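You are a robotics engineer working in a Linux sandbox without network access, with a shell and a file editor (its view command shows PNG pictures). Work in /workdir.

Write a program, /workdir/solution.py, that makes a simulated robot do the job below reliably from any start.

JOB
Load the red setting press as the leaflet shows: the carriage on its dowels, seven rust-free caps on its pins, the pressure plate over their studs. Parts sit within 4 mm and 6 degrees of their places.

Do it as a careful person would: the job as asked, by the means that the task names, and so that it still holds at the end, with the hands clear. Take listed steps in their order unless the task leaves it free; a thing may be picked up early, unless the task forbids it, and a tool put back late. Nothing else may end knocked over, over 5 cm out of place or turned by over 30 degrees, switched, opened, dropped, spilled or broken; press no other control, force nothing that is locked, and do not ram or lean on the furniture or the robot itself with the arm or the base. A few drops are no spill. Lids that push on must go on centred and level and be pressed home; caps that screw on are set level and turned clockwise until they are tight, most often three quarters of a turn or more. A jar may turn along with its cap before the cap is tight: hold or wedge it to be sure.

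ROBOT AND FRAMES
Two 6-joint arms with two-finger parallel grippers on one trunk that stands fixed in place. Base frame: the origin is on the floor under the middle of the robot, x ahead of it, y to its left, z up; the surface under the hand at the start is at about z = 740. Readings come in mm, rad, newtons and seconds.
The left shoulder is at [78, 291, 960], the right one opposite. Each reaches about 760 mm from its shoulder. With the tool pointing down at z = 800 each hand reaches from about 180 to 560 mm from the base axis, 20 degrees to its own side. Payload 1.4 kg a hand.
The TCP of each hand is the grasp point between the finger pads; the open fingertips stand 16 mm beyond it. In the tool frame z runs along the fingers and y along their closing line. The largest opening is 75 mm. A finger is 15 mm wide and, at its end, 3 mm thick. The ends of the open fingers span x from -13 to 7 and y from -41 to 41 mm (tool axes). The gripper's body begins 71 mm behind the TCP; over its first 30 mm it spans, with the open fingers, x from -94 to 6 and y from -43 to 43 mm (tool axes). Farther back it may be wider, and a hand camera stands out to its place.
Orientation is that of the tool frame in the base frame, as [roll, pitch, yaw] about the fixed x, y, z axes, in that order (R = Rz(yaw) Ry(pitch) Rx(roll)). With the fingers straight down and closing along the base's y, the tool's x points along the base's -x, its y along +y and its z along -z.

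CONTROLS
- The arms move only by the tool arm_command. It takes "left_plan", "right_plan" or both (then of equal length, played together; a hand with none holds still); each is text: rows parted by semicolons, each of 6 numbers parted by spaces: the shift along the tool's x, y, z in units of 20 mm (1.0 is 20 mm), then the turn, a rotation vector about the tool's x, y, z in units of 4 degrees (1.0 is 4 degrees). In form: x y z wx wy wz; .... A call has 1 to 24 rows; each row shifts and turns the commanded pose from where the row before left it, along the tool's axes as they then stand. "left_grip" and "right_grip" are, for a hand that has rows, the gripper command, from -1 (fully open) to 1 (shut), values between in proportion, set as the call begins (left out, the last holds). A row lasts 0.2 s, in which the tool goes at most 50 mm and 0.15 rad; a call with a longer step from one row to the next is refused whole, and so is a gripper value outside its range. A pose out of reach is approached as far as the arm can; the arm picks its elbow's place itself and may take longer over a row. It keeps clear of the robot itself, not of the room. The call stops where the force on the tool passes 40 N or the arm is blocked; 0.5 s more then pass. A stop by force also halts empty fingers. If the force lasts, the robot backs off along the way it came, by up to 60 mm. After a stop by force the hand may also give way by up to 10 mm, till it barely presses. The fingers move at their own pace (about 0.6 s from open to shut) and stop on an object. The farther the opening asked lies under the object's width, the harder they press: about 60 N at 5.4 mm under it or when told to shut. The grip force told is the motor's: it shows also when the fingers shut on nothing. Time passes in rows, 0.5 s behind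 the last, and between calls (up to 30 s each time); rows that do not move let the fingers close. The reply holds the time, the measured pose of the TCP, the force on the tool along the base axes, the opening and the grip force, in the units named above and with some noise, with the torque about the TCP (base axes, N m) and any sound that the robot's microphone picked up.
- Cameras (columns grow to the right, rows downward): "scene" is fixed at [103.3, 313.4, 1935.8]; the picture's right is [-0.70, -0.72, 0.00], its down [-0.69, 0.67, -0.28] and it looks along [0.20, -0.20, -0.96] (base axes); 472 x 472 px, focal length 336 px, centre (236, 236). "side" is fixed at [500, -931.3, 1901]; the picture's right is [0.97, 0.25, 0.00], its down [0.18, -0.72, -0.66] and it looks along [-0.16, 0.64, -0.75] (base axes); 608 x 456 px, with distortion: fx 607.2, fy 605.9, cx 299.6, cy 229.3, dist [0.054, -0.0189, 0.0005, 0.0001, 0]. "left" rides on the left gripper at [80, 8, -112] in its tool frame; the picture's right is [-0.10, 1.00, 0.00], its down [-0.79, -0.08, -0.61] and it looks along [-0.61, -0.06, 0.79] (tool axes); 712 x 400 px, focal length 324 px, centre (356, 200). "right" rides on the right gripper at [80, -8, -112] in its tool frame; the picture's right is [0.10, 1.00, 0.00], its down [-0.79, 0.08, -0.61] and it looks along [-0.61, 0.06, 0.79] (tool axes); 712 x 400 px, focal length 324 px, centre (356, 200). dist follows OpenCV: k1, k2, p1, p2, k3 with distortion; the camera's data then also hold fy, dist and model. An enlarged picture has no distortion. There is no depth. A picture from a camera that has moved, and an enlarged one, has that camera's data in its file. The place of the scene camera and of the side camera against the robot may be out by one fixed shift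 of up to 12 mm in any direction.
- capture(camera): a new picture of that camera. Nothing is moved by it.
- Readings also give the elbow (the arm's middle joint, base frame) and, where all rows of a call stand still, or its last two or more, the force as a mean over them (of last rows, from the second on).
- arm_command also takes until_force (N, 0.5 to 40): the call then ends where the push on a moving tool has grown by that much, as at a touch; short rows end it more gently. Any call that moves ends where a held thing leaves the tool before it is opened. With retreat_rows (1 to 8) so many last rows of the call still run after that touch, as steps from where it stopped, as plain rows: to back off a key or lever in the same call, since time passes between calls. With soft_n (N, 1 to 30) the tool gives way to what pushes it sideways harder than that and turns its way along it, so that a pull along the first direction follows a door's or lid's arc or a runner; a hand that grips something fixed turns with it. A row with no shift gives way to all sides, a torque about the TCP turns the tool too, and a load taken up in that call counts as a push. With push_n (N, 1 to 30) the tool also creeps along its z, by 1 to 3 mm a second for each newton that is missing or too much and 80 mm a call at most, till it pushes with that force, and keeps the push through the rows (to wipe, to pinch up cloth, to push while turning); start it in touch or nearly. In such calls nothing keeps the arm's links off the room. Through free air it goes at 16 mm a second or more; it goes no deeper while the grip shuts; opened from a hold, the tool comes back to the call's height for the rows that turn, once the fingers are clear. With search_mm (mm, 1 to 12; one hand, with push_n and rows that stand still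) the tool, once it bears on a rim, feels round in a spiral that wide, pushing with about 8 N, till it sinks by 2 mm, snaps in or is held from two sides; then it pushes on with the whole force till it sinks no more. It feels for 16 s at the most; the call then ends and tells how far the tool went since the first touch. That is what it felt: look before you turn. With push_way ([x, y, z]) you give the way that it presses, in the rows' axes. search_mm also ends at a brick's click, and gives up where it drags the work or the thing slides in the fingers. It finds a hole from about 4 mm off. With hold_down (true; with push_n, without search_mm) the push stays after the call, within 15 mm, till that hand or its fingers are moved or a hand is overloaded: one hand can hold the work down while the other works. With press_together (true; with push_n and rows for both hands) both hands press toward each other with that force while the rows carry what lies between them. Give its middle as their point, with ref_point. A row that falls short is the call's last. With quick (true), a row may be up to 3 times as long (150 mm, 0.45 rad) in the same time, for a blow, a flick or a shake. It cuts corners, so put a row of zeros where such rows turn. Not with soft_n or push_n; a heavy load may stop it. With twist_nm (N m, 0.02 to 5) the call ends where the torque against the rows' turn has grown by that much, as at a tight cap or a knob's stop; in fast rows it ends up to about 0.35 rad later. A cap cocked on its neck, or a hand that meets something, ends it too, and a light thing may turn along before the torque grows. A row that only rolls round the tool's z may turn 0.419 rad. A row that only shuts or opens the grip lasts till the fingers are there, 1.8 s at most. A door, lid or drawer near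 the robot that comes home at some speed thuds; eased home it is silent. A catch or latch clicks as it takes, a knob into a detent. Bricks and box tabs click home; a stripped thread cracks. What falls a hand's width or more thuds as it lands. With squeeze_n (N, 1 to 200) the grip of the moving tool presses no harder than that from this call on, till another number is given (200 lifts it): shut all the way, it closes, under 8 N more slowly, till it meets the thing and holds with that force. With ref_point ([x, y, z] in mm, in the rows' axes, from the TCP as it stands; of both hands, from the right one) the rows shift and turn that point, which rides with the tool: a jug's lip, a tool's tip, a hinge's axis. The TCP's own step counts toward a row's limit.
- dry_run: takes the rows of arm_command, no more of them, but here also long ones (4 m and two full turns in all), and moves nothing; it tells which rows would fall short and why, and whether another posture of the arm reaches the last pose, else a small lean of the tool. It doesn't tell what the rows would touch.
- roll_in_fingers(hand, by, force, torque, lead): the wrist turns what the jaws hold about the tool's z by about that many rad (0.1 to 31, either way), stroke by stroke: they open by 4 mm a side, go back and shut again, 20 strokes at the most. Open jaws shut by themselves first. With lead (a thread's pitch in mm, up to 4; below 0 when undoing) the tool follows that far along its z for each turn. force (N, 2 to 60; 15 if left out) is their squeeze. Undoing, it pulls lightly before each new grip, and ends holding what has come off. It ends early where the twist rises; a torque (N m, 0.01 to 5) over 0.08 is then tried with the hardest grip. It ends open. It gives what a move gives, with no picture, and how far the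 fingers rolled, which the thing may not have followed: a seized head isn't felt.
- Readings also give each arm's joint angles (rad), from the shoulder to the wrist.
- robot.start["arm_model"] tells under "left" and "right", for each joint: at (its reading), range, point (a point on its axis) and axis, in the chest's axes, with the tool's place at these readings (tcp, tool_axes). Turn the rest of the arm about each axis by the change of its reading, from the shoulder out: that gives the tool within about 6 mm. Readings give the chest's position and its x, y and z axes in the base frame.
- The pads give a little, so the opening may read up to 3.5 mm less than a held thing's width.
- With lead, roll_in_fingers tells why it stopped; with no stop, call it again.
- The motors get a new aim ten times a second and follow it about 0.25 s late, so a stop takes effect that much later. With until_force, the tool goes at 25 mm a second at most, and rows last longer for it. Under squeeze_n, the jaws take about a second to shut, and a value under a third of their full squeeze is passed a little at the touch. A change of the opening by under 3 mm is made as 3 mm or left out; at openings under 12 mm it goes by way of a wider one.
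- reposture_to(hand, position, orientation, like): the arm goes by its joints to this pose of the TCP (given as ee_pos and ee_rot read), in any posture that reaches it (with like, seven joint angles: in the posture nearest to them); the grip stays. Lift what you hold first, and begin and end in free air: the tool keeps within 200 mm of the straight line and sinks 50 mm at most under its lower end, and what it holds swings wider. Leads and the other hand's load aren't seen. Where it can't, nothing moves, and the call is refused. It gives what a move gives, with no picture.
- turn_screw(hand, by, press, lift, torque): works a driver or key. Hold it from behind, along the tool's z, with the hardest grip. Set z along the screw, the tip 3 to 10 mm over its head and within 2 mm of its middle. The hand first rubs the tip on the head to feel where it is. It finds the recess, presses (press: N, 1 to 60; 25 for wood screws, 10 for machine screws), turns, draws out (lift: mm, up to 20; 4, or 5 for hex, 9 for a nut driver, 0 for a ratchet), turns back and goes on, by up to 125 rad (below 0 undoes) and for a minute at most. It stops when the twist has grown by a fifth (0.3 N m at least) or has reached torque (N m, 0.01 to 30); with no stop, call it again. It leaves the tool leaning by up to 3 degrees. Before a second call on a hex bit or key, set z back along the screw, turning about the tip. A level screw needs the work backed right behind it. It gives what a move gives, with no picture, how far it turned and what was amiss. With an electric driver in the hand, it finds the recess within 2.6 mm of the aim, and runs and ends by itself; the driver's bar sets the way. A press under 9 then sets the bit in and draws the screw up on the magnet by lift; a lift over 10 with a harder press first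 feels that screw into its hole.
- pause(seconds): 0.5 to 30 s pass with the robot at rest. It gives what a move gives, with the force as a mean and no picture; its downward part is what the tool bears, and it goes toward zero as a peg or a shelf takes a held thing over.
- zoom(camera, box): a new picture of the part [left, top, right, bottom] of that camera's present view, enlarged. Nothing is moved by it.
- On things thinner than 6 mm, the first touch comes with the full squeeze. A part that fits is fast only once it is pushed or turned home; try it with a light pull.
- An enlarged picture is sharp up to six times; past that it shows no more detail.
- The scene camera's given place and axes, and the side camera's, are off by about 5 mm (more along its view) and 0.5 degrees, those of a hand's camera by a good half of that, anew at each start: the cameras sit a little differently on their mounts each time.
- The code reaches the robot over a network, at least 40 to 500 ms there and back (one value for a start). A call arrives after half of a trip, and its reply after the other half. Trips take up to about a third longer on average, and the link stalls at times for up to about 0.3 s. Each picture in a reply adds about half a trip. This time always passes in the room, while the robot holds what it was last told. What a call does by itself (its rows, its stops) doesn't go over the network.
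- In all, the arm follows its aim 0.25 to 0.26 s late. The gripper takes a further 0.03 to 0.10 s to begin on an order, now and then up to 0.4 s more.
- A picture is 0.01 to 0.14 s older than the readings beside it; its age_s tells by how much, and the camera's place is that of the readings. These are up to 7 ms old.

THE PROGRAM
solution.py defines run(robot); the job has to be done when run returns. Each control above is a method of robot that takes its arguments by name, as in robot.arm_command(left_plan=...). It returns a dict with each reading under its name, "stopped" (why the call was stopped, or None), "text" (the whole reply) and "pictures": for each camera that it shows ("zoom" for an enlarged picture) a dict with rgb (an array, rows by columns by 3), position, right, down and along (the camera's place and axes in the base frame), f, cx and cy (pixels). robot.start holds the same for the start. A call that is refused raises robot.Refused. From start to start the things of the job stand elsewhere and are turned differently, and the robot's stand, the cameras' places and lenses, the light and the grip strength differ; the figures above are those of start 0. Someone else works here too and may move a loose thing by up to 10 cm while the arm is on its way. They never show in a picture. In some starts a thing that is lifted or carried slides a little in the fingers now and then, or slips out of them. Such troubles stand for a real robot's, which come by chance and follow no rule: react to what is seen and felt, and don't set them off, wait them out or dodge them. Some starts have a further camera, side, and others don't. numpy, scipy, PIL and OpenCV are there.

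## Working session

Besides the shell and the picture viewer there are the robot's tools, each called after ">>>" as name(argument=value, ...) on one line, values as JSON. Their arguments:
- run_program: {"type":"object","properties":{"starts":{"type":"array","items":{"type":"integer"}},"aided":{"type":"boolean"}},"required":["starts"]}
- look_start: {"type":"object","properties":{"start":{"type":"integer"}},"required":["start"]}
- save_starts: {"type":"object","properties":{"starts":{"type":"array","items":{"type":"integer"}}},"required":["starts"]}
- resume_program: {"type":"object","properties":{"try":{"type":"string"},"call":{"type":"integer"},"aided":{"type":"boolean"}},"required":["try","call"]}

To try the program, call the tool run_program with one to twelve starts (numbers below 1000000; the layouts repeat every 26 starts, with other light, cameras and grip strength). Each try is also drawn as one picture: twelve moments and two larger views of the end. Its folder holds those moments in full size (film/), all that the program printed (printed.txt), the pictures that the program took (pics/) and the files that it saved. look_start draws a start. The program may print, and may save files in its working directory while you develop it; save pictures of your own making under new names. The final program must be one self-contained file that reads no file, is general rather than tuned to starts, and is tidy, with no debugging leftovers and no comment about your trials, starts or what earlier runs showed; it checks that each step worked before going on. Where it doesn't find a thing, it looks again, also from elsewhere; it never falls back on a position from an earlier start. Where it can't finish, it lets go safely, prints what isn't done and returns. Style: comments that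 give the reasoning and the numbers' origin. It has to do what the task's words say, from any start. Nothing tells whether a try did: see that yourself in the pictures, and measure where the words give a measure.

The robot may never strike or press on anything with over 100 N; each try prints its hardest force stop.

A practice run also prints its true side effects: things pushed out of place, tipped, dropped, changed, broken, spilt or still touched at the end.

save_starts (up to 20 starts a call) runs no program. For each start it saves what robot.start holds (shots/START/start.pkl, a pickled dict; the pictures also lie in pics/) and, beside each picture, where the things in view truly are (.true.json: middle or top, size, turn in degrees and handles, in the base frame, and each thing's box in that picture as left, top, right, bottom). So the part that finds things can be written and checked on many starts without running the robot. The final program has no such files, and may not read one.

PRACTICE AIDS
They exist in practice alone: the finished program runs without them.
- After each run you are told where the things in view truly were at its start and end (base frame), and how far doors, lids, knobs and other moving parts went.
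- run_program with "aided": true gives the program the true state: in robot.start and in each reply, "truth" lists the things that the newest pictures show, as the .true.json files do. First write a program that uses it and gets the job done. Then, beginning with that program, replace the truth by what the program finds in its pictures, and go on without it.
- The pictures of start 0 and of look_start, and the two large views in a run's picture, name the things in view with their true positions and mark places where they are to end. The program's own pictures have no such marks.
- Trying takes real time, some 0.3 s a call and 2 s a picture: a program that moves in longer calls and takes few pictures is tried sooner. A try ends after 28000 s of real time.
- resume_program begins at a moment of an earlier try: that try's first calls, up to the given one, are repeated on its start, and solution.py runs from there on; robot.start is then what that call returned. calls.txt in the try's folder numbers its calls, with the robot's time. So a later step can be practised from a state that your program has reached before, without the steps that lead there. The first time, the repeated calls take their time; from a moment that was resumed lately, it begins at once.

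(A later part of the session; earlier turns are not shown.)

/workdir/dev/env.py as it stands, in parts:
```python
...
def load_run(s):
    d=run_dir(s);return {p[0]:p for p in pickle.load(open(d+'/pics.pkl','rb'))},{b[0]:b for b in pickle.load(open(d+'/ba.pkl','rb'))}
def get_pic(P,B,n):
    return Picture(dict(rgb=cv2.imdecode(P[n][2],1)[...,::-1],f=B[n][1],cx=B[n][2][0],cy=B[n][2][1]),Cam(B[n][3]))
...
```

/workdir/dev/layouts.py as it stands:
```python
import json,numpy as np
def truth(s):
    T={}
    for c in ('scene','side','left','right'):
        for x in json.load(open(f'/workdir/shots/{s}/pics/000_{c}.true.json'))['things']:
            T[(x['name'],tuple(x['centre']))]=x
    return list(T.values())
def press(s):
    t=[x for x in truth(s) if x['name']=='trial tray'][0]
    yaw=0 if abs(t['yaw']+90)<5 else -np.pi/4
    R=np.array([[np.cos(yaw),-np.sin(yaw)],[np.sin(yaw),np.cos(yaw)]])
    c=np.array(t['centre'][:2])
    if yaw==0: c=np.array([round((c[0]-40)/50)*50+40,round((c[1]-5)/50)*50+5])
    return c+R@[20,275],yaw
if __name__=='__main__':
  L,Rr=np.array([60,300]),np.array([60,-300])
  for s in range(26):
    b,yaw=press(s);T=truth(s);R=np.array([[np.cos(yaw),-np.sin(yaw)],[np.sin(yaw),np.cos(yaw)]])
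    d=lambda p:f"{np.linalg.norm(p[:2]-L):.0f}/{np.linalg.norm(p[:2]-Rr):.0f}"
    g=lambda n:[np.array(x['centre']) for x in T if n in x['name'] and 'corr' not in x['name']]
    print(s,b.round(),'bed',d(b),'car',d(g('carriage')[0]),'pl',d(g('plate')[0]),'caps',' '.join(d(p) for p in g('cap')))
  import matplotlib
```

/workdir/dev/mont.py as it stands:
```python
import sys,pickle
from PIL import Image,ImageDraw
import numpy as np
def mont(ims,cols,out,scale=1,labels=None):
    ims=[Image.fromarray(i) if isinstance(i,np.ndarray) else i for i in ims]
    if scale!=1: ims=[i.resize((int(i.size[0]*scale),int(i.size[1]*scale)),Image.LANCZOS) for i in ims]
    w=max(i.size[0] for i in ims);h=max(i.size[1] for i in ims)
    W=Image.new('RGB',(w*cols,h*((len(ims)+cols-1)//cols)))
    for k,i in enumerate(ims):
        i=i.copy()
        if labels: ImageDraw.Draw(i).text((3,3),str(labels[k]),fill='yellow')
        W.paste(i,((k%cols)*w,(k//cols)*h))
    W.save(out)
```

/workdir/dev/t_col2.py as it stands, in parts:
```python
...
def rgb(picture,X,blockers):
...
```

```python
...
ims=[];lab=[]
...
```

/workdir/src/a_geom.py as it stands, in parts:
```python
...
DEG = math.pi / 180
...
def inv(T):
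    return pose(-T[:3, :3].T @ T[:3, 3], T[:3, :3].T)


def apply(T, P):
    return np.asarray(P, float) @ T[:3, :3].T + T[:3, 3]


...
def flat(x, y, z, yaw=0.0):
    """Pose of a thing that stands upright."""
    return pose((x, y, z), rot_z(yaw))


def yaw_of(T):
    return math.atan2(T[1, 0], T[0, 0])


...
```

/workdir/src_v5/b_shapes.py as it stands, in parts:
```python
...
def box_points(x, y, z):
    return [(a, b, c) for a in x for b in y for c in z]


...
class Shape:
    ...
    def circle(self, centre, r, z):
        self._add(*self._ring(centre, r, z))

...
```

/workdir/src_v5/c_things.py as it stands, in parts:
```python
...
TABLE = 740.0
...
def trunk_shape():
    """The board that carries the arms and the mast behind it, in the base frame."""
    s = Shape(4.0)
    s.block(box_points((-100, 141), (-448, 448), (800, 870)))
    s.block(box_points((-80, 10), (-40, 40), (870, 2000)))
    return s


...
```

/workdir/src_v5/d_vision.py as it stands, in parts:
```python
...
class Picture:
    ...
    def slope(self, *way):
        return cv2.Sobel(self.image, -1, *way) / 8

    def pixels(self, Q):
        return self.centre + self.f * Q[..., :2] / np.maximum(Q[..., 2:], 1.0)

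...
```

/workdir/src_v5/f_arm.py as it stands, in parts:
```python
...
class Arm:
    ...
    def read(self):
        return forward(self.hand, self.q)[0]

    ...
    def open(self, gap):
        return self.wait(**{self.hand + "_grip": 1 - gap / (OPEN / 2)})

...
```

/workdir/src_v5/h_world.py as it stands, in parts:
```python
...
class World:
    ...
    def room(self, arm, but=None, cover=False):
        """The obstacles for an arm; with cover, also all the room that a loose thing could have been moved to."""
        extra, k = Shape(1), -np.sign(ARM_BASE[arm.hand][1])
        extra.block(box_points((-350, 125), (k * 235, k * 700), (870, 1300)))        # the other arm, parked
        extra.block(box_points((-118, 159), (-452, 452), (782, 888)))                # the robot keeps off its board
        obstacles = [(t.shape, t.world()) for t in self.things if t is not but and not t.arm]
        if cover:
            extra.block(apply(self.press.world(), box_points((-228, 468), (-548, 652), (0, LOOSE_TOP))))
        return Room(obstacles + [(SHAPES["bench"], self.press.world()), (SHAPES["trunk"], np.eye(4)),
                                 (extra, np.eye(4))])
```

View /tmp/a.png

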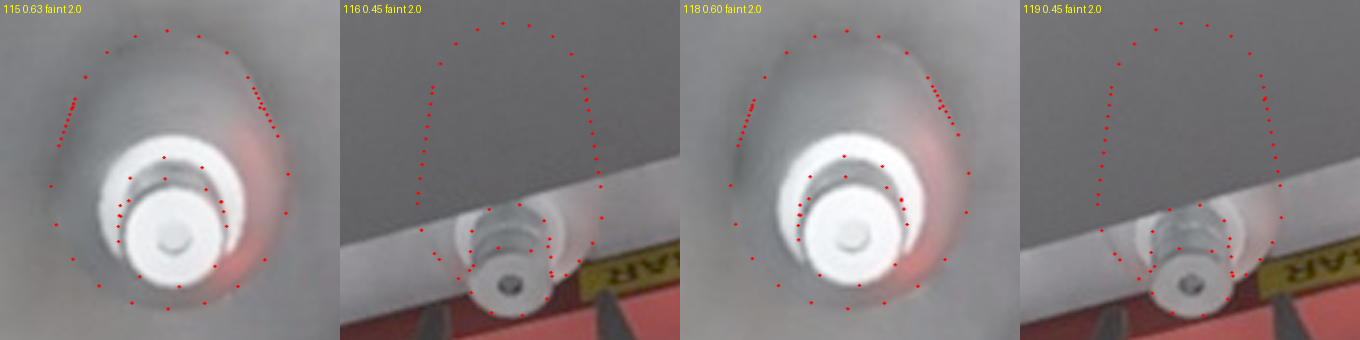

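```bash
cd /workdir; python3 - <<'EOF'
exec(open('/workdir/dev/env.py').read())
P,B=load_run(361);ims=[];lab=[]
for n in (116,115,117,2):
    pic=get_pic(P,B,n);b=B[n];im=pic.rgb.copy()
    print(n,b[3][:3,3])
    for (x,z),c in (((141,870),(0,255,0)),((141,800),(255,0,0)),((141,900),(0,200,255))):
        Q=apply(inv(b[3]),np.array([(x,y,z) for y in range(-448,449,6)],float));u=pic.pixels(Q[Q[:,2]>20])
        for p in u[(np.abs(u)<2000).all(1)]: cv2.circle(im,(int(p[0]),int(p[1])),1,c,-1)
    ims.append(im);lab.append(n)
mont(ims[:3],2,'/tmp/a.png',1,lab)
EOF
```

```text
116 [111.13  62.56 960.86]
115 [183.94  75.91 989.95]
117 [334.58 143.38 955.35]
2 [  -2.26  426.21 1956.02]
```

View /tmp/a.png

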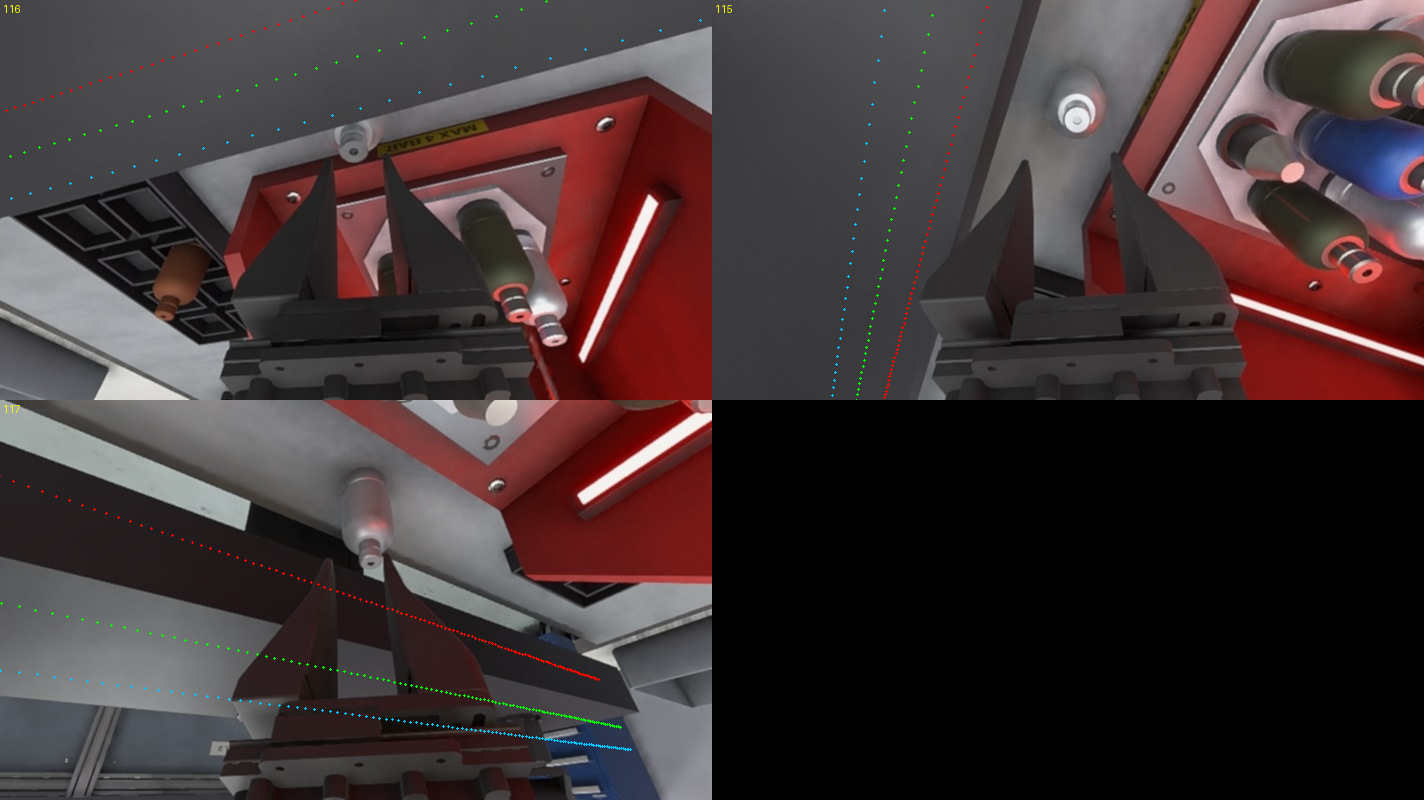

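```bash
cd /workdir; python3 - <<'EOF'
exec(open('/workdir/dev/env.py').read())
true={361:(355,80),360:(405,30),359:(455,280),358:(455,180),357:(455,-20),356:(405,230),354:(505,30),352:(505,30),350:(505,80),348:(405,230),346:(455,130),344:(555,-20),343:(405,330),341:(455,30),339:(505,130),312:(405,30),314:(405,-20)}
for s,t in true.items():
    P,B=load_run(s);ns=sorted(B)
    out=[]
    for n in (ns[0],ns[25],ns[len(ns)//2],ns[-1]):
        T=[T for k,T in B[n][6] if k=='press'][0];out.append(np.r_[T[:2,3]-t,yaw_of(T)/DEG].round(1).tolist())
    print(s,out)
EOF
```

```text
361 [[-2.4, 0.1, 0.1], [-0.2, 2.3, -0.1], [2.4, 6.4, 1.1], [2.9, 7.0, 1.1]]
360 [[-5.3, -11.9, -0.4], [-13.4, -3.2, -0.2], [-8.1, 3.3, 0.7], [-7.9, 4.5, 1.0]]
359 [[1.5, 4.6, 0.1], [11.9, 1.7, -0.3], [13.5, 0.4, -0.3], [13.2, 0.4, -0.4]]
358 [[-0.9, 3.6, -0.1], [3.9, 0.5, -0.1], [1.7, -1.5, -0.7], [1.2, -1.8, -0.7]]
357 [[5.2, -1.6, -0.1], [5.1, -0.8, -0.1], [9.0, 4.5, 0.7], [9.1, 4.7, 0.6]]
356 [[7.4, 0.4, -0.5], [-4.2, 3.8, 0.1], [-3.6, 9.1, 1.2], [-4.5, 10.4, 1.1]]
354 [[-1.1, -8.0, -0.3], [-0.1, -6.0, -0.1], [-5.3, 5.7, 0.7], [-3.9, 7.8, 0.9]]
352 [[-0.8, -3.9, 0.0], [0.5, -5.5, 0.0], [13.7, -6.2, -0.8], [13.5, -5.6, -0.8]]
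350 [[8.8, 7.2, 0.2], [-4.6, 7.6, 1.3], [-3.4, 10.3, 1.4], [-3.0, 10.9, 1.4]]
348 [[7.6, -2.5, 0.0], [-18.7, 5.4, 1.3], [-18.9, 9.3, 1.7], [-19.0, 10.7, 2.0]]
346 [[-0.6, -1.4, -0.1], [-2.6, -1.1, 0.0], [-2.8, -0.9, 0.0], [-2.6, -0.0, 0.1]]
344 [[5.9, 0.2, -0.4], [2.0, -2.3, 0.2], [-1.5, -3.1, -0.4], [-2.7, -3.7, -0.6]]
343 [[0.2, -6.9, -0.2], [-9.1, -2.8, -0.2], [-9.9, -1.1, -0.6], [-10.4, -0.8, -0.4]]
341 [[-4.4, 2.9, 0.3], [-6.9, 2.0, 0.2], [-4.9, -1.2, -0.2], [-5.0, -1.6, -0.2]]
339 [[-1.6, -10.1, 0.4], [-0.2, -2.5, -0.3], [-0.8, -1.8, -0.3], [-0.4, -1.2, -0.3]]
312 [[6.3, 3.0, 0.5], [6.5, 3.0, 0.2], [4.4, -6.2, -1.1], [3.3, -6.8, -1.1]]
314 [[11.2, 2.3, -0.2], [-0.5, 6.4, 0.8], [-0.5, 8.2, 1.0], [-0.4, 8.8, 1.0]]
```

```bash
cd /workdir; cat > dev/t_board.py <<'EOF'
exec(open('/workdir/dev/env.py').read())
true={361:(355,80),360:(405,30),356:(405,230),348:(405,230),343:(405,330),312:(405,30),314:(405,-20),359:(455,280),353:(455,30)}
xs=np.arange(125,185,1.);zs=np.arange(770,920,1.)
tot=np.zeros((len(zs),len(xs)));cnt=0;ims=[]
for s,t in true.items():
    P,B=load_run(s);acc=np.zeros_like(tot);k=0
    for n,b in B.items():
        if P[n][1]=='fixed' or not any(x[0]=='press' for x in b[4]) or n>130: continue
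        press=[T for kk,T in b[6] if kk=='press'][0];C=flat(*t,TABLE)@inv(press)@b[3]
        pic=None;ys=np.arange(-420,421,6.)
        Q=apply(inv(C),np.c_[np.full(len(ys),155),ys,np.full(len(ys),850)])
        u=b[2]+b[1]*Q[:,:2]/np.maximum(Q[:,2:],1);ok=(Q[:,2]>20)&(Q[:,2]<400)&(u[:,0]>10)&(u[:,0]<700)&(u[:,1]>5)&(u[:,1]<150)
        if ok.sum()<8: continue
        pic=get_pic(P,B,n);g=np.sqrt((pic.slope(1,0)**2+pic.slope(0,1)**2).mean(2));g=g**2/(g**2+9)
        G=np.stack(np.meshgrid(zs,xs,ys[ok],indexing='ij'),-1)[...,[1,2,0]]
        U=pic.pixels(apply(inv(C),G))-.5
        v=cv2.remap(g,U.reshape(len(zs),-1,2).astype(np.float32),None,cv2.INTER_LINEAR).reshape(len(zs),len(xs),-1)
        acc+=np.percentile(v,30,axis=2);k+=1
    print(s,k);tot+=acc
    ims.append(cv2.resize(np.dstack([(acc/max(acc.max(),1e-6)*255).astype(np.uint8)[::-1]]*3),None,fx=3,fy=3))
ims.append(cv2.resize(np.dstack([(tot/tot.max()*255).astype(np.uint8)[::-1]]*3),None,fx=3,fy=3))
mont(ims,10,'/tmp/a.png',1,list(true)+['all'])
t=tot.copy()
for _ in range(4):
    i,j=np.unravel_index(t.argmax(),t.shape);print(xs[j],zs[i],t.max());t[max(0,i-12):i+12,max(0,j-8):j+8]=0
EOF
python3 dev/t_board.py
```

```text
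361 21
360 9
356 5
348 5
343 5
312 7
314 9
359 2
353 4
162.0 860.0 43.12767922319472
161.0 795.0 41.3966457946226
170.0 874.0 23.860852105543017
184.0 842.0 20.438926437636837
```

View /tmp/a.png

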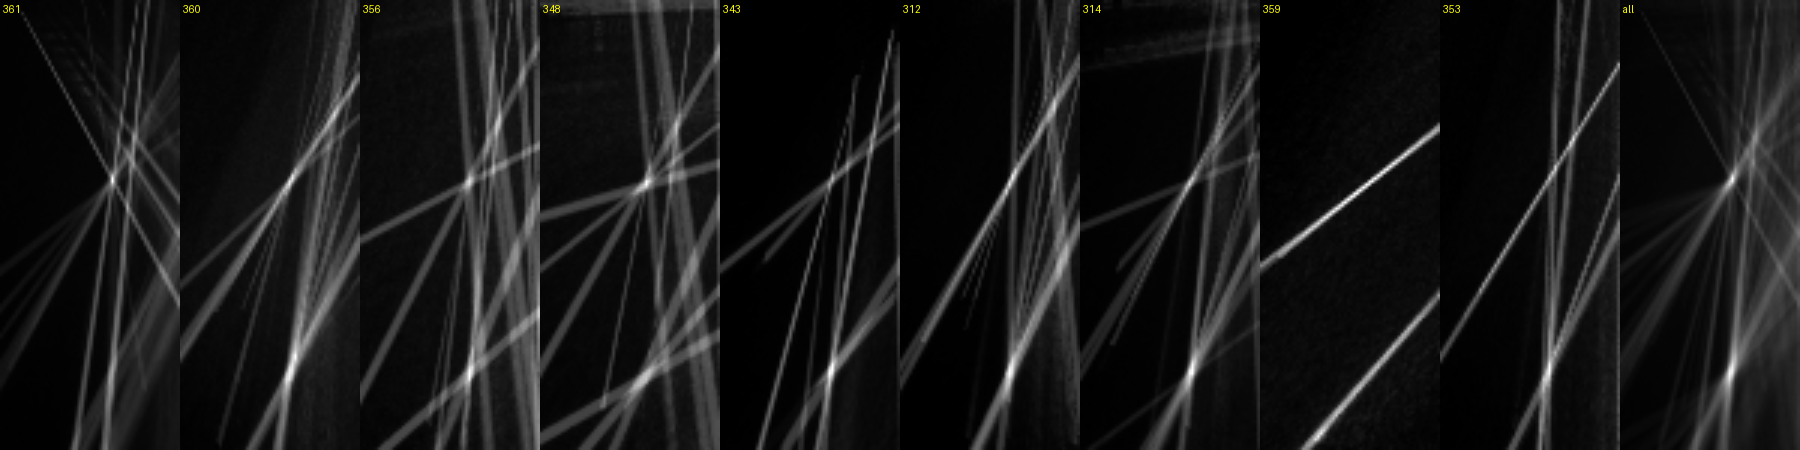

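```bash
cd /workdir; cat dev/t_plan.py; cat > dev/t_board2.py <<'EOF'
exec(open('/workdir/dev/env.py').read())
# board ends, from the scene / hand pictures of the 45 degree layouts
ims=[];lab=[]
for s,t,yaw in ((319,(414,-300),-45),(329,(449,-266),-45),(343,(405,330),0),(361,(355,80),0)):
    P,B=load_run(s);got=0
    for n,b in B.items():
        if P[n][1]=='fixed' or got>=2 or n>160: continue
        press=[T for kk,T in b[6] if kk=='press'][0];C=flat(*t,TABLE,yaw*DEG)@inv(press)@b[3]
        for k in (-1,1):
            Q=apply(inv(C),np.array([(161.5,k*448,860.)]));u=b[2]+b[1]*Q[:,:2]/np.maximum(Q[:,2:],1)
            if 20<Q[0,2]<330 and 60<u[0,0]<650 and 25<u[0,1]<170 and any(x[0]=='press' for x in b[4]):
                pic=get_pic(P,B,n);im=(255*(pic.rgb/255)**.6).astype(np.uint8)
                for pts in ([(161.5,y,z) for y in np.arange(300,449,4)*k for z in (795,860)],[(x,k*448,z) for x in range(-60,162,4) for z in (795,860)]):
                    Q=apply(inv(C),np.array(pts,float));
                    for p in pic.pixels(Q[Q[:,2]>20]): cv2.circle(im,(int(p[0]),int(p[1])),1,(0,255,0),-1)
                ims.append(im[:260]);lab.append(f'{s} {n}');got+=1
print(lab);mont(ims[:6],2,'/tmp/a.png',1,lab)
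EOF
python3 dev/t_board2.py
```

```text
exec(open('/workdir/dev/env.py').read())
def make(s):
    class R: start=pickle.load(open(f'/workdir/shots/{s}/start.pkl','rb'))
    j=Job(R);w=j.world;T=truth(s);b,yaw=press(s)
    if yaw: b={7:np.array([404,-318]),17:np.array([468,-233])}[s]
    else: b=b+[-5,0]
    w.press=Thing(w.belief,'press',flat(*b,740,yaw));w.things.append(w.press);seen=set()
    for x in T:
        k=x['name'].split()[-1]
        if k in KINDS and (k,x['centre'][0]//4,x['centre'][1]//4) not in seen and not any(t.kind==k and np.linalg.norm(t.T[:2,3]-x['centre'][:2])<5 for t in w.things):
            t=Thing(w.belief,k,flat(*x['centre'][:2],x['foot_top_z'][0],(x['yaw']+90)*DEG));t.score=.9
            if k=='cap': t.votes={x['name'].split()[0].replace('corroded','rusty'):1}
            w.things.append(t)
    return j
def tl(T): return math.degrees(math.atan2(-T[2,0],-T[2,2]))
def sim(s):
    j=make(s);w=j.world;out=[];t0=time.time()
    def do(kind,col,seat):
        txt=''
        for _ in range(3):
            th=[t for t in w.things if t.kind==kind and t.colour()==col and not t.seated]
            if not th: out.append('none');return
            P=[j.plan(t,seat) for t in th];i=int(np.argmin([p[0] for p in P]));c,a,H,G,goal=P[i];t=th[i]
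            if a: txt+=f"{a.hand[0].upper()}{tl(t.T@G):.0f}:{c:.0f}"+('' if goal is seat else '>')
            if not np.isfinite(c): txt='INF'+str(apply(inv(w.press.T),t.T[:3,3])[:2].round().astype(int).tolist());goal=seat
            t.T=goal.world()
            if goal is seat: t.seated=True;out.append(txt);return t
    car=do('carriage',None,Seat(w.press,pose((0,0,BED)),18,LIFT))
    for col,pins in (("blue", (0,)), ("olive", (1, 5, 3)), ("bright", (6, 2, 4))):
        for p in pins: do('cap',col,Seat(car,pose((*PINS[p],COLLAR)),46,92.))
    do('plate',None,Seat(car,pose((0,0,COLLAR+CAP_SHOULDER)),15,40.))
    print(s,' '.join(out),f'{time.time()-t0:.0f}s',flush=True)
if __name__=='__main__':
    for s in map(int,sys.argv[1:]): sim(s)
['319 90', '319 131', '329 101', '329 149']
```

View /tmp/a.png

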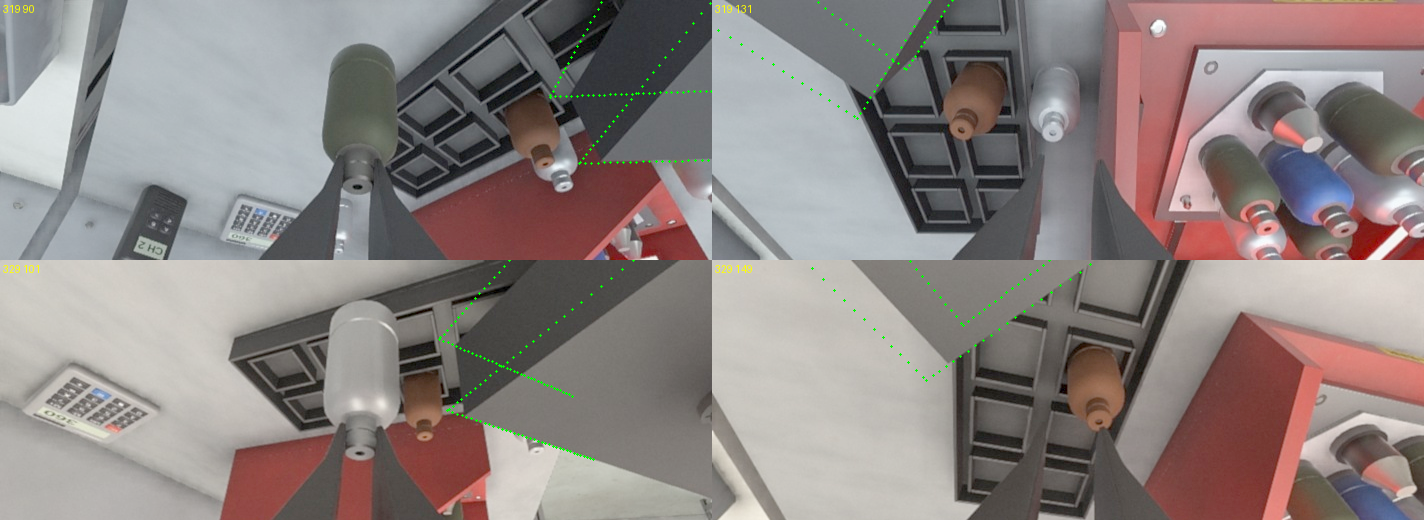

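```bash
cd /workdir; (timeout 280 python3 dev/t_plan.py 0 2 5 7 10 17 18 22 23 > /tmp/before.txt) ; python3 - <<'EOF'
def rep(f,*pairs):
    s=open(f).read()
    for old,new in pairs:
        assert s.count(old)==1,(old,s.count(old))
        s=s.replace(old,new)
    open(f,'w').write(s)
rep('src/c_things.py',("box_points((-100, 141), (-448, 448), (800, 870))","box_points((-100, 162), (-438, 438), (795, 860))"),("(-40, 40), (870, 2000)","(-40, 40), (860, 2000)"))
rep('src/h_world.py',("box_points((-118, 159), (-452, 452), (782, 888))","box_points((-118, 176), (-452, 452), (782, 888))"))
EOF
timeout 280 python3 dev/t_plan.py 0 2 5 7 10 17 18 22 23 > /tmp/after.txt; paste -d'\n' /tmp/before.txt /tmp/after.txt
```

```text
0 L15:3 R25:0 L25:0 R25:1 R40:1 L25:0 R30:0 L45:1 L25:0 21s
0 L15:3 R25:0 L25:0 R25:1 R40:1 L25:0 R30:0 L50:2 L25:0 23s
2 L20:2 R50:2 L25:0 R25:0 L30:0 R30:0 R25:1 R40:2 L25:0 23s
2 L20:2 R50:2 L25:0 R25:0 L50:2 R30:0 R25:1 R40:2 L25:0 23s
5 L15:2 L55:4 L25:0 L20:0 L45:2 L35:1 L40:1 L25:1 L30:0 17s
5 L15:2 L55:4 L25:0 L20:0 L45:2 L35:1 L40:1 L25:2 L30:0 18s
7 R35:3 R50:4 R25:0 R20:0 R25:1 R25:0 R25:1 R45:5 R45:2 18s
7 R35:3 R50:4 R25:0 R20:0 R25:1 R25:0 R25:1 R-20:13 R45:2 22s
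10 L20:2 L20:0 L30:0 R40:1 R50:2 L35:1 L25:1 R55:3 L20:0 21s
10 L20:2 L30:1 L30:0 R40:1 R50:2 L35:1 L20:1 R55:3 L20:0 20s
17 L45:12>R35:2 R25:0 R25:0 R20:0 R25:0 R25:1 R25:2 R-10:4 INF[97, 284] 25s
17 L45:12>R35:2 R25:0 R25:0 R20:0 R20:0 R25:1 L55:3 R-10:4 INF[97, 284] 24s
18 L10:2 R65:4 L20:1 R40:1 R50:2 L25:0 L20:0 L15:0 L20:0 21s
18 L10:2 R65:4 L20:1 R40:1 R50:2 L25:0 L35:1 L40:1 L20:0 20s
22 L15:2 R25:0 L25:0 R30:0 R25:0 L25:0 L20:0 L50:2 L25:0 21s
22 L15:2 R25:0 L25:0 R30:0 R25:0 R25:0 L30:1 L55:3 L25:0 23s
23 L15:3 R25:0 L25:0 R40:1 R30:3 R25:0 R30:1 L5:1 L20:0 25s
23 L15:3 R25:0 R30:1 R40:1 R-15:4 R25:0 R30:1 L-0:2 L20:0 23s
```

```bash
cd /workdir; ls; ls src dev; wc -l src/*.py; cat dev/build.sh
```

```text
dev
pics
runs
shots
show.py
solution.py
src
src_v1
src_v2
src_v3
src_v4
src_v5
start0
dev:
ba.py
base.py
base2.py
build.sh
crop.py
ed.py
env.py
fit0.py
layouts.py
mont.py
pics.py
pmodel.py
rect.py
s.sh
t_ba.py
t_board.py
t_board2.py
t_col.py
t_col2.py
t_disc.py
t_ekf.py
t_err.py
t_err2.py
t_fall.py
t_fall2.py
t_fall3.py
t_fallen.py
t_fallen2.py
t_fallen3.py
t_ghost.py
t_groove.py
t_hard.py
t_lying.py
t_pin.py
t_plan.py
t_press.py
t_rows.py
t_scan.py
t_score.py
t_thin.py
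t_tilt.py
x_debug.py
x_drop.py
x_ghost.py
x_land.py
x_soft.py
x_step.py
x_survey.py

src:
a_geom.py
b_shapes.py
c_things.py
d_vision.py
e_belief.py
f_arm.py
g_plan.py
h_world.py
i_job.py
  151 src/a_geom.py
  107 src/b_shapes.py
  124 src/c_things.py
  201 src/d_vision.py
   78 src/e_belief.py
  163 src/f_arm.py
  241 src/g_plan.py
  331 src/h_world.py
  510 src/i_job.py
 1906 total
#!/bin/bash
# usage: build.sh [extra dev files]
cd /workdir; cat src/[a-z]_*.py "$@" > solution.py; python3 -c "import ast;ast.parse(open('solution.py').read())" && wc -l solution.py
```

```bash
cd /workdir; cat src/a_geom.py src/b_shapes.py src/c_things.py
```

```text
"""Loads the setting press: the carriage on its dowels, seven rust-free caps on its pins, the plate on their studs.

The arms' readings are several degrees out and the parts have only 2 mm of play, so nothing is placed blind.
Edge models of the things are fitted to the pictures, and one Kalman filter ties together what the cameras see,
where they sit and how the joints err.  Each part is found, looked at from close by, taken in a hold that is free
both where it stands and where it goes, lowered while the hand's camera sees it and its seat together, and checked.
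What has been moved, has slipped or sits askew is sought again and taken anew.
"""
import collections
import contextlib
import functools
import itertools
import math

import cv2
import numpy as np
from scipy.spatial import ConvexHull
from scipy.spatial.distance import cdist
from scipy.spatial.transform import Rotation

# ======================================================================================
# Frames.  Lengths are in mm, angles in rad; a pose is a 4 x 4 matrix.
# ======================================================================================
DEG = math.pi / 180
UP = np.array([0.0, 0.0, 1.0])
HANDS = ("left", "right")


def pose(p=(0, 0, 0), R=None):
    T = np.eye(4)
    T[:3, 3] = p
    if R is not None:
        T[:3, :3] = R
    return T


def inv(T):
    return pose(-T[:3, :3].T @ T[:3, 3], T[:3, :3].T)


def apply(T, P):
    return np.asarray(P, float) @ T[:3, :3].T + T[:3, 3]


def turn(v):
    return cv2.Rodrigues(np.asarray(v, float))[0]


def turn_vector(R):
    return Rotation.from_matrix(R).as_rotvec()


def rot_z(a):
    return turn([0.0, 0.0, a])


def flat(x, y, z, yaw=0.0):
    """Pose of a thing that stands upright."""
    return pose((x, y, z), rot_z(yaw))


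def yaw_of(T):
    return math.atan2(T[1, 0], T[0, 0])


def lean_of(T):
    return math.acos(min(1.0, max(-1.0, T[2, 2])))


def wrap(a, period=2 * math.pi):
    return (a + period / 2) % period - period / 2


def unit(v):
    return v / np.maximum(np.linalg.norm(v, axis=-1, keepdims=True), 1e-9)


def nudge(T, d):
    """T shifted by d[:3] and turned by d[3:] about its own origin, both along the outer axes."""
    return pose(T[:3, 3] + d[:3], turn(d[3:]) @ T[:3, :3])


def offset(A, B):
    """The d for which nudge(A, d) is B."""
    return np.r_[B[:3, 3] - A[:3, 3], turn_vector(B[:3, :3] @ A[:3, :3].T)]


def shifted(T, v):
    T = np.array(T)
    T[..., :3, 3] += v
    return T


def tool_axes(heading, tilt):
    """Fingers down with the camera at the back, then swung forward by tilt, toward heading.
    The closing line stays level, so an upright round thing can be held at any tilt."""
    return rot_z(heading) @ turn([0.0, -tilt, 0.0]) @ np.diag([-1.0, 1.0, -1.0])


# ======================================================================================
# Arm kinematics.  Link sizes and joint ranges are those of robot.start["arm_model"].
# Joints here: azimuth, shoulder, elbow, wrist pitch, wrist swing, roll (the last two 0 when straight).
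# ======================================================================================
ARM_BASE = {"left": np.array([60.0, 300.0, 960.0]), "right": np.array([60.0, -300.0, 960.0])}
SHOULDER_OUT, UPPER_ARM, FOREARM, FOREARM_BEND = 20.0, 264.0, 252.3, 0.2398
WRIST_LINK, TCP_ALONG, TCP_ASIDE = 74.0, 166.2, 44.3
JOINT_LOW = np.array([-2.58, -1.536, 0.035, -1.536, -1.536, -2.059])
JOINT_HIGH = np.array([2.58, 2.059, 3.054, 1.536, 1.536, 2.059])


def forward(hand, q):
    """Tool pose, a point on each joint's axis, and those axes; q may be an array of postures."""
    q = np.moveaxis(q, -1, 0)[..., None]
    out = np.cos(q[0]) * (1, 0, 0) + np.sin(q[0]) * (0, 1, 0)
    side = np.cos(q[0]) * (0, 1, 0) - np.sin(q[0]) * (1, 0, 0)
    way = lambda a: np.sin(a) * out + np.cos(a) * UP
    pitch = q[1] + q[2] + q[3]
    base = ARM_BASE[hand] + 0 * out
    shoulder = base + SHOULDER_OUT * out
    elbow = shoulder + UPPER_ARM * way(q[1])
    wrist = elbow + FOREARM * way(q[1] + q[2] - FOREARM_BEND)
    knuckle = wrist + WRIST_LINK * way(pitch)
    x0 = way(pitch + math.pi / 2)
    z = np.cos(q[4]) * way(pitch) + np.sin(q[4]) * side
    y0 = np.cos(q[4]) * side - np.sin(q[4]) * way(pitch)
    x = np.cos(q[5]) * x0 + np.sin(q[5]) * y0
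    y = np.cos(q[5]) * y0 - np.sin(q[5]) * x0
    T = np.tile(np.eye(4), x.shape[:-1] + (1, 1))
    T[..., :3, :] = np.stack([x, y, z, knuckle + TCP_ALONG * z + TCP_ASIDE * x], -1)
    return (T, np.stack([base, shoulder, elbow, wrist, knuckle, knuckle], -2),
            np.stack([UP + 0 * out, side, side, side, -x0, z], -2))


def inverse(hand, T):
    """Joint angles (elbow up) for tool poses; where the links are too short, the elbow comes out straight."""
    x, _, z, tcp = np.moveaxis(np.asarray(T)[..., :3, :], -1, 0)
    k = tcp - TCP_ALONG * z - TCP_ASIDE * x - ARM_BASE[hand]
    azimuth = np.arctan2(k[..., 1], k[..., 0])
    outward = lambda v: v[..., 0] * np.cos(azimuth) + v[..., 1] * np.sin(azimuth)
    sideways = lambda v: v[..., 1] * np.cos(azimuth) - v[..., 0] * np.sin(azimuth)
    swing = np.arcsin(np.clip(sideways(z), -1, 1))
    pitch = np.arctan2(outward(z), z[..., 2]) % (2 * math.pi)
    r = outward(k) - SHOULDER_OUT - WRIST_LINK * np.sin(pitch)
    h = k[..., 2] - WRIST_LINK * np.cos(pitch)
    c = np.clip((r * r + h * h - UPPER_ARM ** 2 - FOREARM ** 2) / (2 * UPPER_ARM * FOREARM), -1, 1)
    shoulder = np.arctan2(r, h) - np.arctan2(FOREARM * np.sqrt(1 - c * c), UPPER_ARM + FOREARM * c)
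    elbow = np.arccos(c) + FOREARM_BEND
    roll = np.arctan2(
        np.cos(swing) * sideways(x) - np.sin(swing) * (np.sin(pitch) * outward(x) + np.cos(pitch) * x[..., 2]),
        np.cos(pitch) * outward(x) - np.sin(pitch) * x[..., 2])
    return np.stack([azimuth, shoulder, elbow, pitch - shoulder - elbow, swing, roll], -1)


# ======================================================================================
# Shapes.  A shape has edges (to be matched with pictures) and convex solids (which hide
# edges and which the arm must keep clear of), all in its own frame.
# ======================================================================================
class Solid:
    """The convex hull of some points, kept as half spaces."""

    def __init__(self, points):
        self.points = points = np.asarray(points, float)
        planes = ConvexHull(points).equations
        planes = planes[np.unique(np.round(planes, 3) + 0.0, axis=0, return_index=True)[1]]
        self.n, self.d = planes[:, :3], planes[:, 3]
        self.low, self.high = points.min(0), points.max(0)
        self.middle = (self.low + self.high) / 2
        self.radius = np.linalg.norm(points - self.middle, axis=1).max()

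    def distance(self, P):
        """Signed distance; round corners it comes out a little short, which is the safe side."""
        return (P @ self.n.T + self.d).max(-1)

    def hides(self, eye, P, grow):
        """Which points P lie behind the solid (made larger by grow) as seen from eye."""
        ray = P - eye
        t = np.clip(ray @ (self.middle - eye) / (ray * ray).sum(1), 0, 1)
        near = np.linalg.norm(eye + t[:, None] * ray - self.middle, axis=1) < self.radius + 2 * abs(grow)
        hidden = np.zeros(len(P), bool)
        if near.any():
            rate = ray[near] @ self.n.T
            rate[np.abs(rate) < 1e-9] = 1e-9
            cut = -(self.n @ eye + self.d - grow) / rate
            enter = np.where(rate < 0, cut, 0.0).max(1)
            leave = np.where(rate > 0, cut, 1.0).min(1)
            hidden[near] = enter < leave
        return hidden


def box_points(x, y, z):
    return [(a, b, c) for a in x for b in y for c in z]


def ring_points(centre, profile, n=12):
    a = np.arange(n) * 2 * math.pi / n
    return np.vstack([np.c_[centre[0] + r * np.cos(a), centre[1] + r * np.sin(a), np.full(n, z)] for r, z in profile])


def hexagon(radius):
    return [(radius * math.cos(a), radius * math.sin(a)) for a in (30 + 60 * np.arange(6)) * DEG]


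class Shape:
    def __init__(self, spacing):
        self.spacing = spacing
        self.points, self.steps = np.zeros((0, 3)), np.zeros((0, 3))
        self.cones, self.bends, self.solids = [], [], []

    def line(self, *corners):
        for a, b in zip(np.array(corners, float), np.array(corners[1:], float)):
            n = max(1, round(np.linalg.norm(b - a) / self.spacing))
            self._add(a + np.outer(np.arange(n) + 0.5, b - a) / n, np.tile((b - a) / n, (n, 1)))

    def circle(self, centre, r, z):
        self._add(*self._ring(centre, r, z))

    def lathe(self, centre, profile, rims=()):
        """A convex turned body; profile is (radius, height) from below, rims are its sharp rings."""
        self.cones += [(*centre, *a, *b) for a, b in zip(profile, profile[1:])]
        self.solids.append(Solid(ring_points(centre, profile)))
        for i in rims:
            self.circle(centre, *profile[i])
        for i in set(range(1, len(profile) - 1)) - set(rims):
            points, steps = self._ring(centre, *profile[i])
            out = np.cross(unit(steps), UP)
            faces = [out * (b[1] - a[1]) - UP * (b[0] - a[0]) for a, b in (profile[i - 1:i + 1], profile[i:i + 2])]
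            self.bends.append((points, steps, *faces))

    def block(self, points):
        self.solids.append(Solid(points))

    def _ring(self, centre, r, z):
        n = max(12, round(2 * math.pi * r / self.spacing))
        a = np.arange(n) * 2 * math.pi / n
        return ring_points(centre, [(r, z)], n), np.c_[-np.sin(a), np.cos(a), 0 * a] * 2 * math.pi * r / n

    def _add(self, points, steps):
        self.points, self.steps = np.vstack([self.points, points]), np.vstack([self.steps, steps])

    def edges(self, eye):
        """Edge samples and their steps: the sharp edges, and the turned bodies' outlines seen from eye."""
        points, steps = [self.points], [self.steps]
        for x, y, r0, z0, r1, z1 in self.cones:
            graze = (r0 + (r1 - r0) / (z1 - z0) * (eye[2] - z0)) / max(math.hypot(eye[0] - x, eye[1] - y), 1e-6)
            if abs(graze) >= 1:
                continue
            n = max(1, round(math.hypot(r1 - r0, z1 - z0) / self.spacing))
            for sign in (-1, 1):
                a = math.atan2(eye[1] - y, eye[0] - x) + sign * math.acos(graze)
                start = np.array([x + r0 * math.cos(a), y + r0 * math.sin(a), z0])
                step = np.array([(r1 - r0) * math.cos(a), (r1 - r0) * math.sin(a), z1 - z0]) / n
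                points.append(start + np.outer(np.arange(n) + 0.5, step))
                steps.append(np.tile(step, (n, 1)))
        for ring, step, below, above in self.bends:
            outline = ((eye - ring) * below).sum(1) * ((eye - ring) * above).sum(1) < 0
            points.append(ring[outline])
            steps.append(step[outline])
        return np.vstack(points), np.vstack(steps)


# ======================================================================================
# The things.  Their sizes are measured in the hand cameras' pictures.  Each frame has its
# origin in the middle of the thing's underside; the press's lies on the table under the centre
# pin's place, with x toward its rear and y toward its left.
# ======================================================================================
TABLE = 740.0
BED, DOWEL_TOP, COLLAR, PIN_TOP = 34.0, 52.0, 13.0, 59.0
CAP_RADIUS, CAP_MIDDLE, CAP_SHOULDER, CAP_TOP, STUD_RADIUS = 18.5, 33.0, 62.7, 77.6, 7.5
TRAY_HALF, TRAY_FLOOR = (131.0, 68.0), 6.0
PINS = [(0.0, 0.0)] + hexagon(50.0)


def press_shape():
    s = Shape(4.0)
    front, head, rear, inner, outer, base = -105.6, 141.7, 273.0, 139.5, 151.4, 22.0
    for x, y, z in (((-80, 88), (-88, 88), (base, BED)),                  # bed
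                    ((head, rear), (-outer, outer), (251, 276)),          # head
                    ((177, 228), (-25, 25), (276, 390))):                 # cylinder
        s.line(*[(x[i], y[j], z[1]) for i, j in ((0, 0), (1, 0), (1, 1), (0, 1), (0, 0))])
        s.block(box_points(x, y, z))
    s.block(box_points((front, rear), (-outer, outer), (0, base)))
    s.block(box_points((rear - 12, rear), (-outer, outer), (0, 251)))
    s.block(ring_points((200, 0), [(56, 160), (56, 251)]))                # ram
    s.block(box_points((185, 220), (-150, -25), (276, 380)))              # room for the hose
    s.line((front, -outer, 0), (front, outer, 0))
    s.line((front, -inner, base), (front, inner, base))
    for k in (-1, 1):
        s.lathe((52, 66 * k), [(3, BED), (3, DOWEL_TOP)], [1])
        s.circle((-68.3, 76.8 * k), 4, BED)                               # screw heads
        s.circle((-90.4, 116.1 * k), 5, base + 0.5)
        s.circle((113, 116.1 * k), 5, base + 0.5)
        s.block([(x, y * k, z) for y in (inner, outer)                    # side wall
                 for x, z in ((front, 0), (front, 85), (head, 251), (rear, 251), (rear, 0))])
        for y in (inner, outer):
            s.line((front, y * k, base), (front, y * k, 85), (head, y * k, 251))
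        s.line((front, inner * k, 85), (front, outer * k, 85))
        s.line((front, outer * k, 0), (rear, outer * k, 0), (rear, outer * k, 276))
        s.line((front, inner * k, base), (rear - 12, inner * k, base))
        s.line(*[(x, 128.4 * k, z) for x, z in ((218.6, 61.3), (-56, 61.3), (-56, 71.8), (218.6, 71.8))])
        s.block(box_points((-56, 218.6), (129 * k, inner * k), (61.3, 71.8)))     # lamp strip
        s.line(*[(x, y * k, 29) for x, y in ((240, 52.1), (94, 52.1), (94, 64.3), (240, 64.3))])   # rail
        s.block(ring_points((205, 82 * k), [(9, base), (9, 251)], 6))     # post
    return s


def carriage_shape():
    s = Shape(2.5)
    rim = [(68, -78), (68, 78), (-12, 78), (-68, 40), (-68, -40), (-12, -78)]
    s.line(*[(*c, 5) for c in rim + rim[:1]])
    s.block([(*c, z) for c in rim for z in (0, 5)])
    for k in (-1, 1):
        s.circle((52, 66 * k), 5, 5)
    for c in PINS:
        s.lathe(c, [(17.8, 5), (17.8, COLLAR)], [0, 1])
        s.lathe(c, [(13.7, COLLAR), (13.7, 37.7), (5.4, PIN_TOP)], [1, 2])
    return s


def plate_shape():
    s = Shape(2.5)
    s.lathe((0, 0), [(68, 0), (68, 6.5)], [1])
    for c in PINS[1:]:
        s.circle(c, 9.6, 6.5)
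    s.lathe((0, 0), [(14.8, 7), (14.8, 34), (14, 36)], [0])
    return s


def cap_shape():
    s = Shape(2.0)
    s.lathe((0, 0), [(CAP_RADIUS, 0), (CAP_RADIUS, 52), (15.7, 58.6), (10.3, CAP_SHOULDER)], [0])
    s.lathe((0, 0), [(STUD_RADIUS, CAP_SHOULDER), (STUD_RADIUS, CAP_TOP)], [0, 1])
    return s


def tray_shape():
    s = Shape(4.0)
    x, y = TRAY_HALF
    for z in (0, 30):
        s.line((-x, -y, z), (x, -y, z), (x, y, z), (-x, y, z), (-x, -y, z))
    s.block(box_points((-x, x), (-y, y), (0, 30)))
    return s


def bench_shape():
    """What stands round the press, in the press's frame; it is only kept clear of."""
    s = Shape(4.0)
    s.block(box_points((-228, 468), (-548, 652), (-40, 0)))               # table top
    s.block(box_points((468, 600), (-1000, 1000), (-40, 900)))            # wall
    s.block([(x, y, z) for y in (190, 625) for x, z in ((200, 0), (330, 320), (468, 320), (468, 0))])   # leaflet
    s.block(box_points((265, 445), (-385, -255), (0, 25)))                # calculator
    s.block(box_points((355, 445), (-525, -435), (0, 260)))               # radio
    s.block(box_points((-228, 468), (-1000, -585), (-40, 80)))            # the next bench with its crate
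    return s


def trunk_shape():
    """The board that carries the arms and the mast behind it, in the base frame."""
    s = Shape(4.0)
    s.block(box_points((-100, 162), (-438, 438), (795, 860)))
    s.block(box_points((-80, 10), (-40, 40), (860, 2000)))
    return s


# A finger's cross sections in the tool frame: z, least x, thickness.  Its straight edge is at x = 6.
FINGER = np.array([(16, -7.5, 3), (-11, -32, 7.6), (-45, -70, 22), (-64, -94, 28)])


@functools.cache
def gripper_shape(gap):
    s = Shape(2.5)
    for k in (-1, 1):
        y = lambda t: k * (gap / 2 + t)
        s.line((-53.7, y(2.6), -36), (-7.5, y(0.1), 15.6), (5.9, y(0), 15.6), (5.9, y(2.9), 15.6),
               (5.9, y(7.65), -11), (5.9, y(21.9), -45))
        for pair in zip(FINGER, FINGER[1:]):
            s.block([p for z, x, t in pair for p in box_points((x, 6), (y(0), y(t)), (z,))])
    s.block(box_points((-94, 6), (-80, 80), (-100, -64)))
    return s


SHAPES = {"press": press_shape(), "carriage": carriage_shape(), "plate": plate_shape(), "cap": cap_shape(),
          "tray": tray_shape(), "bench": bench_shape(), "trunk": trunk_shape()}
```

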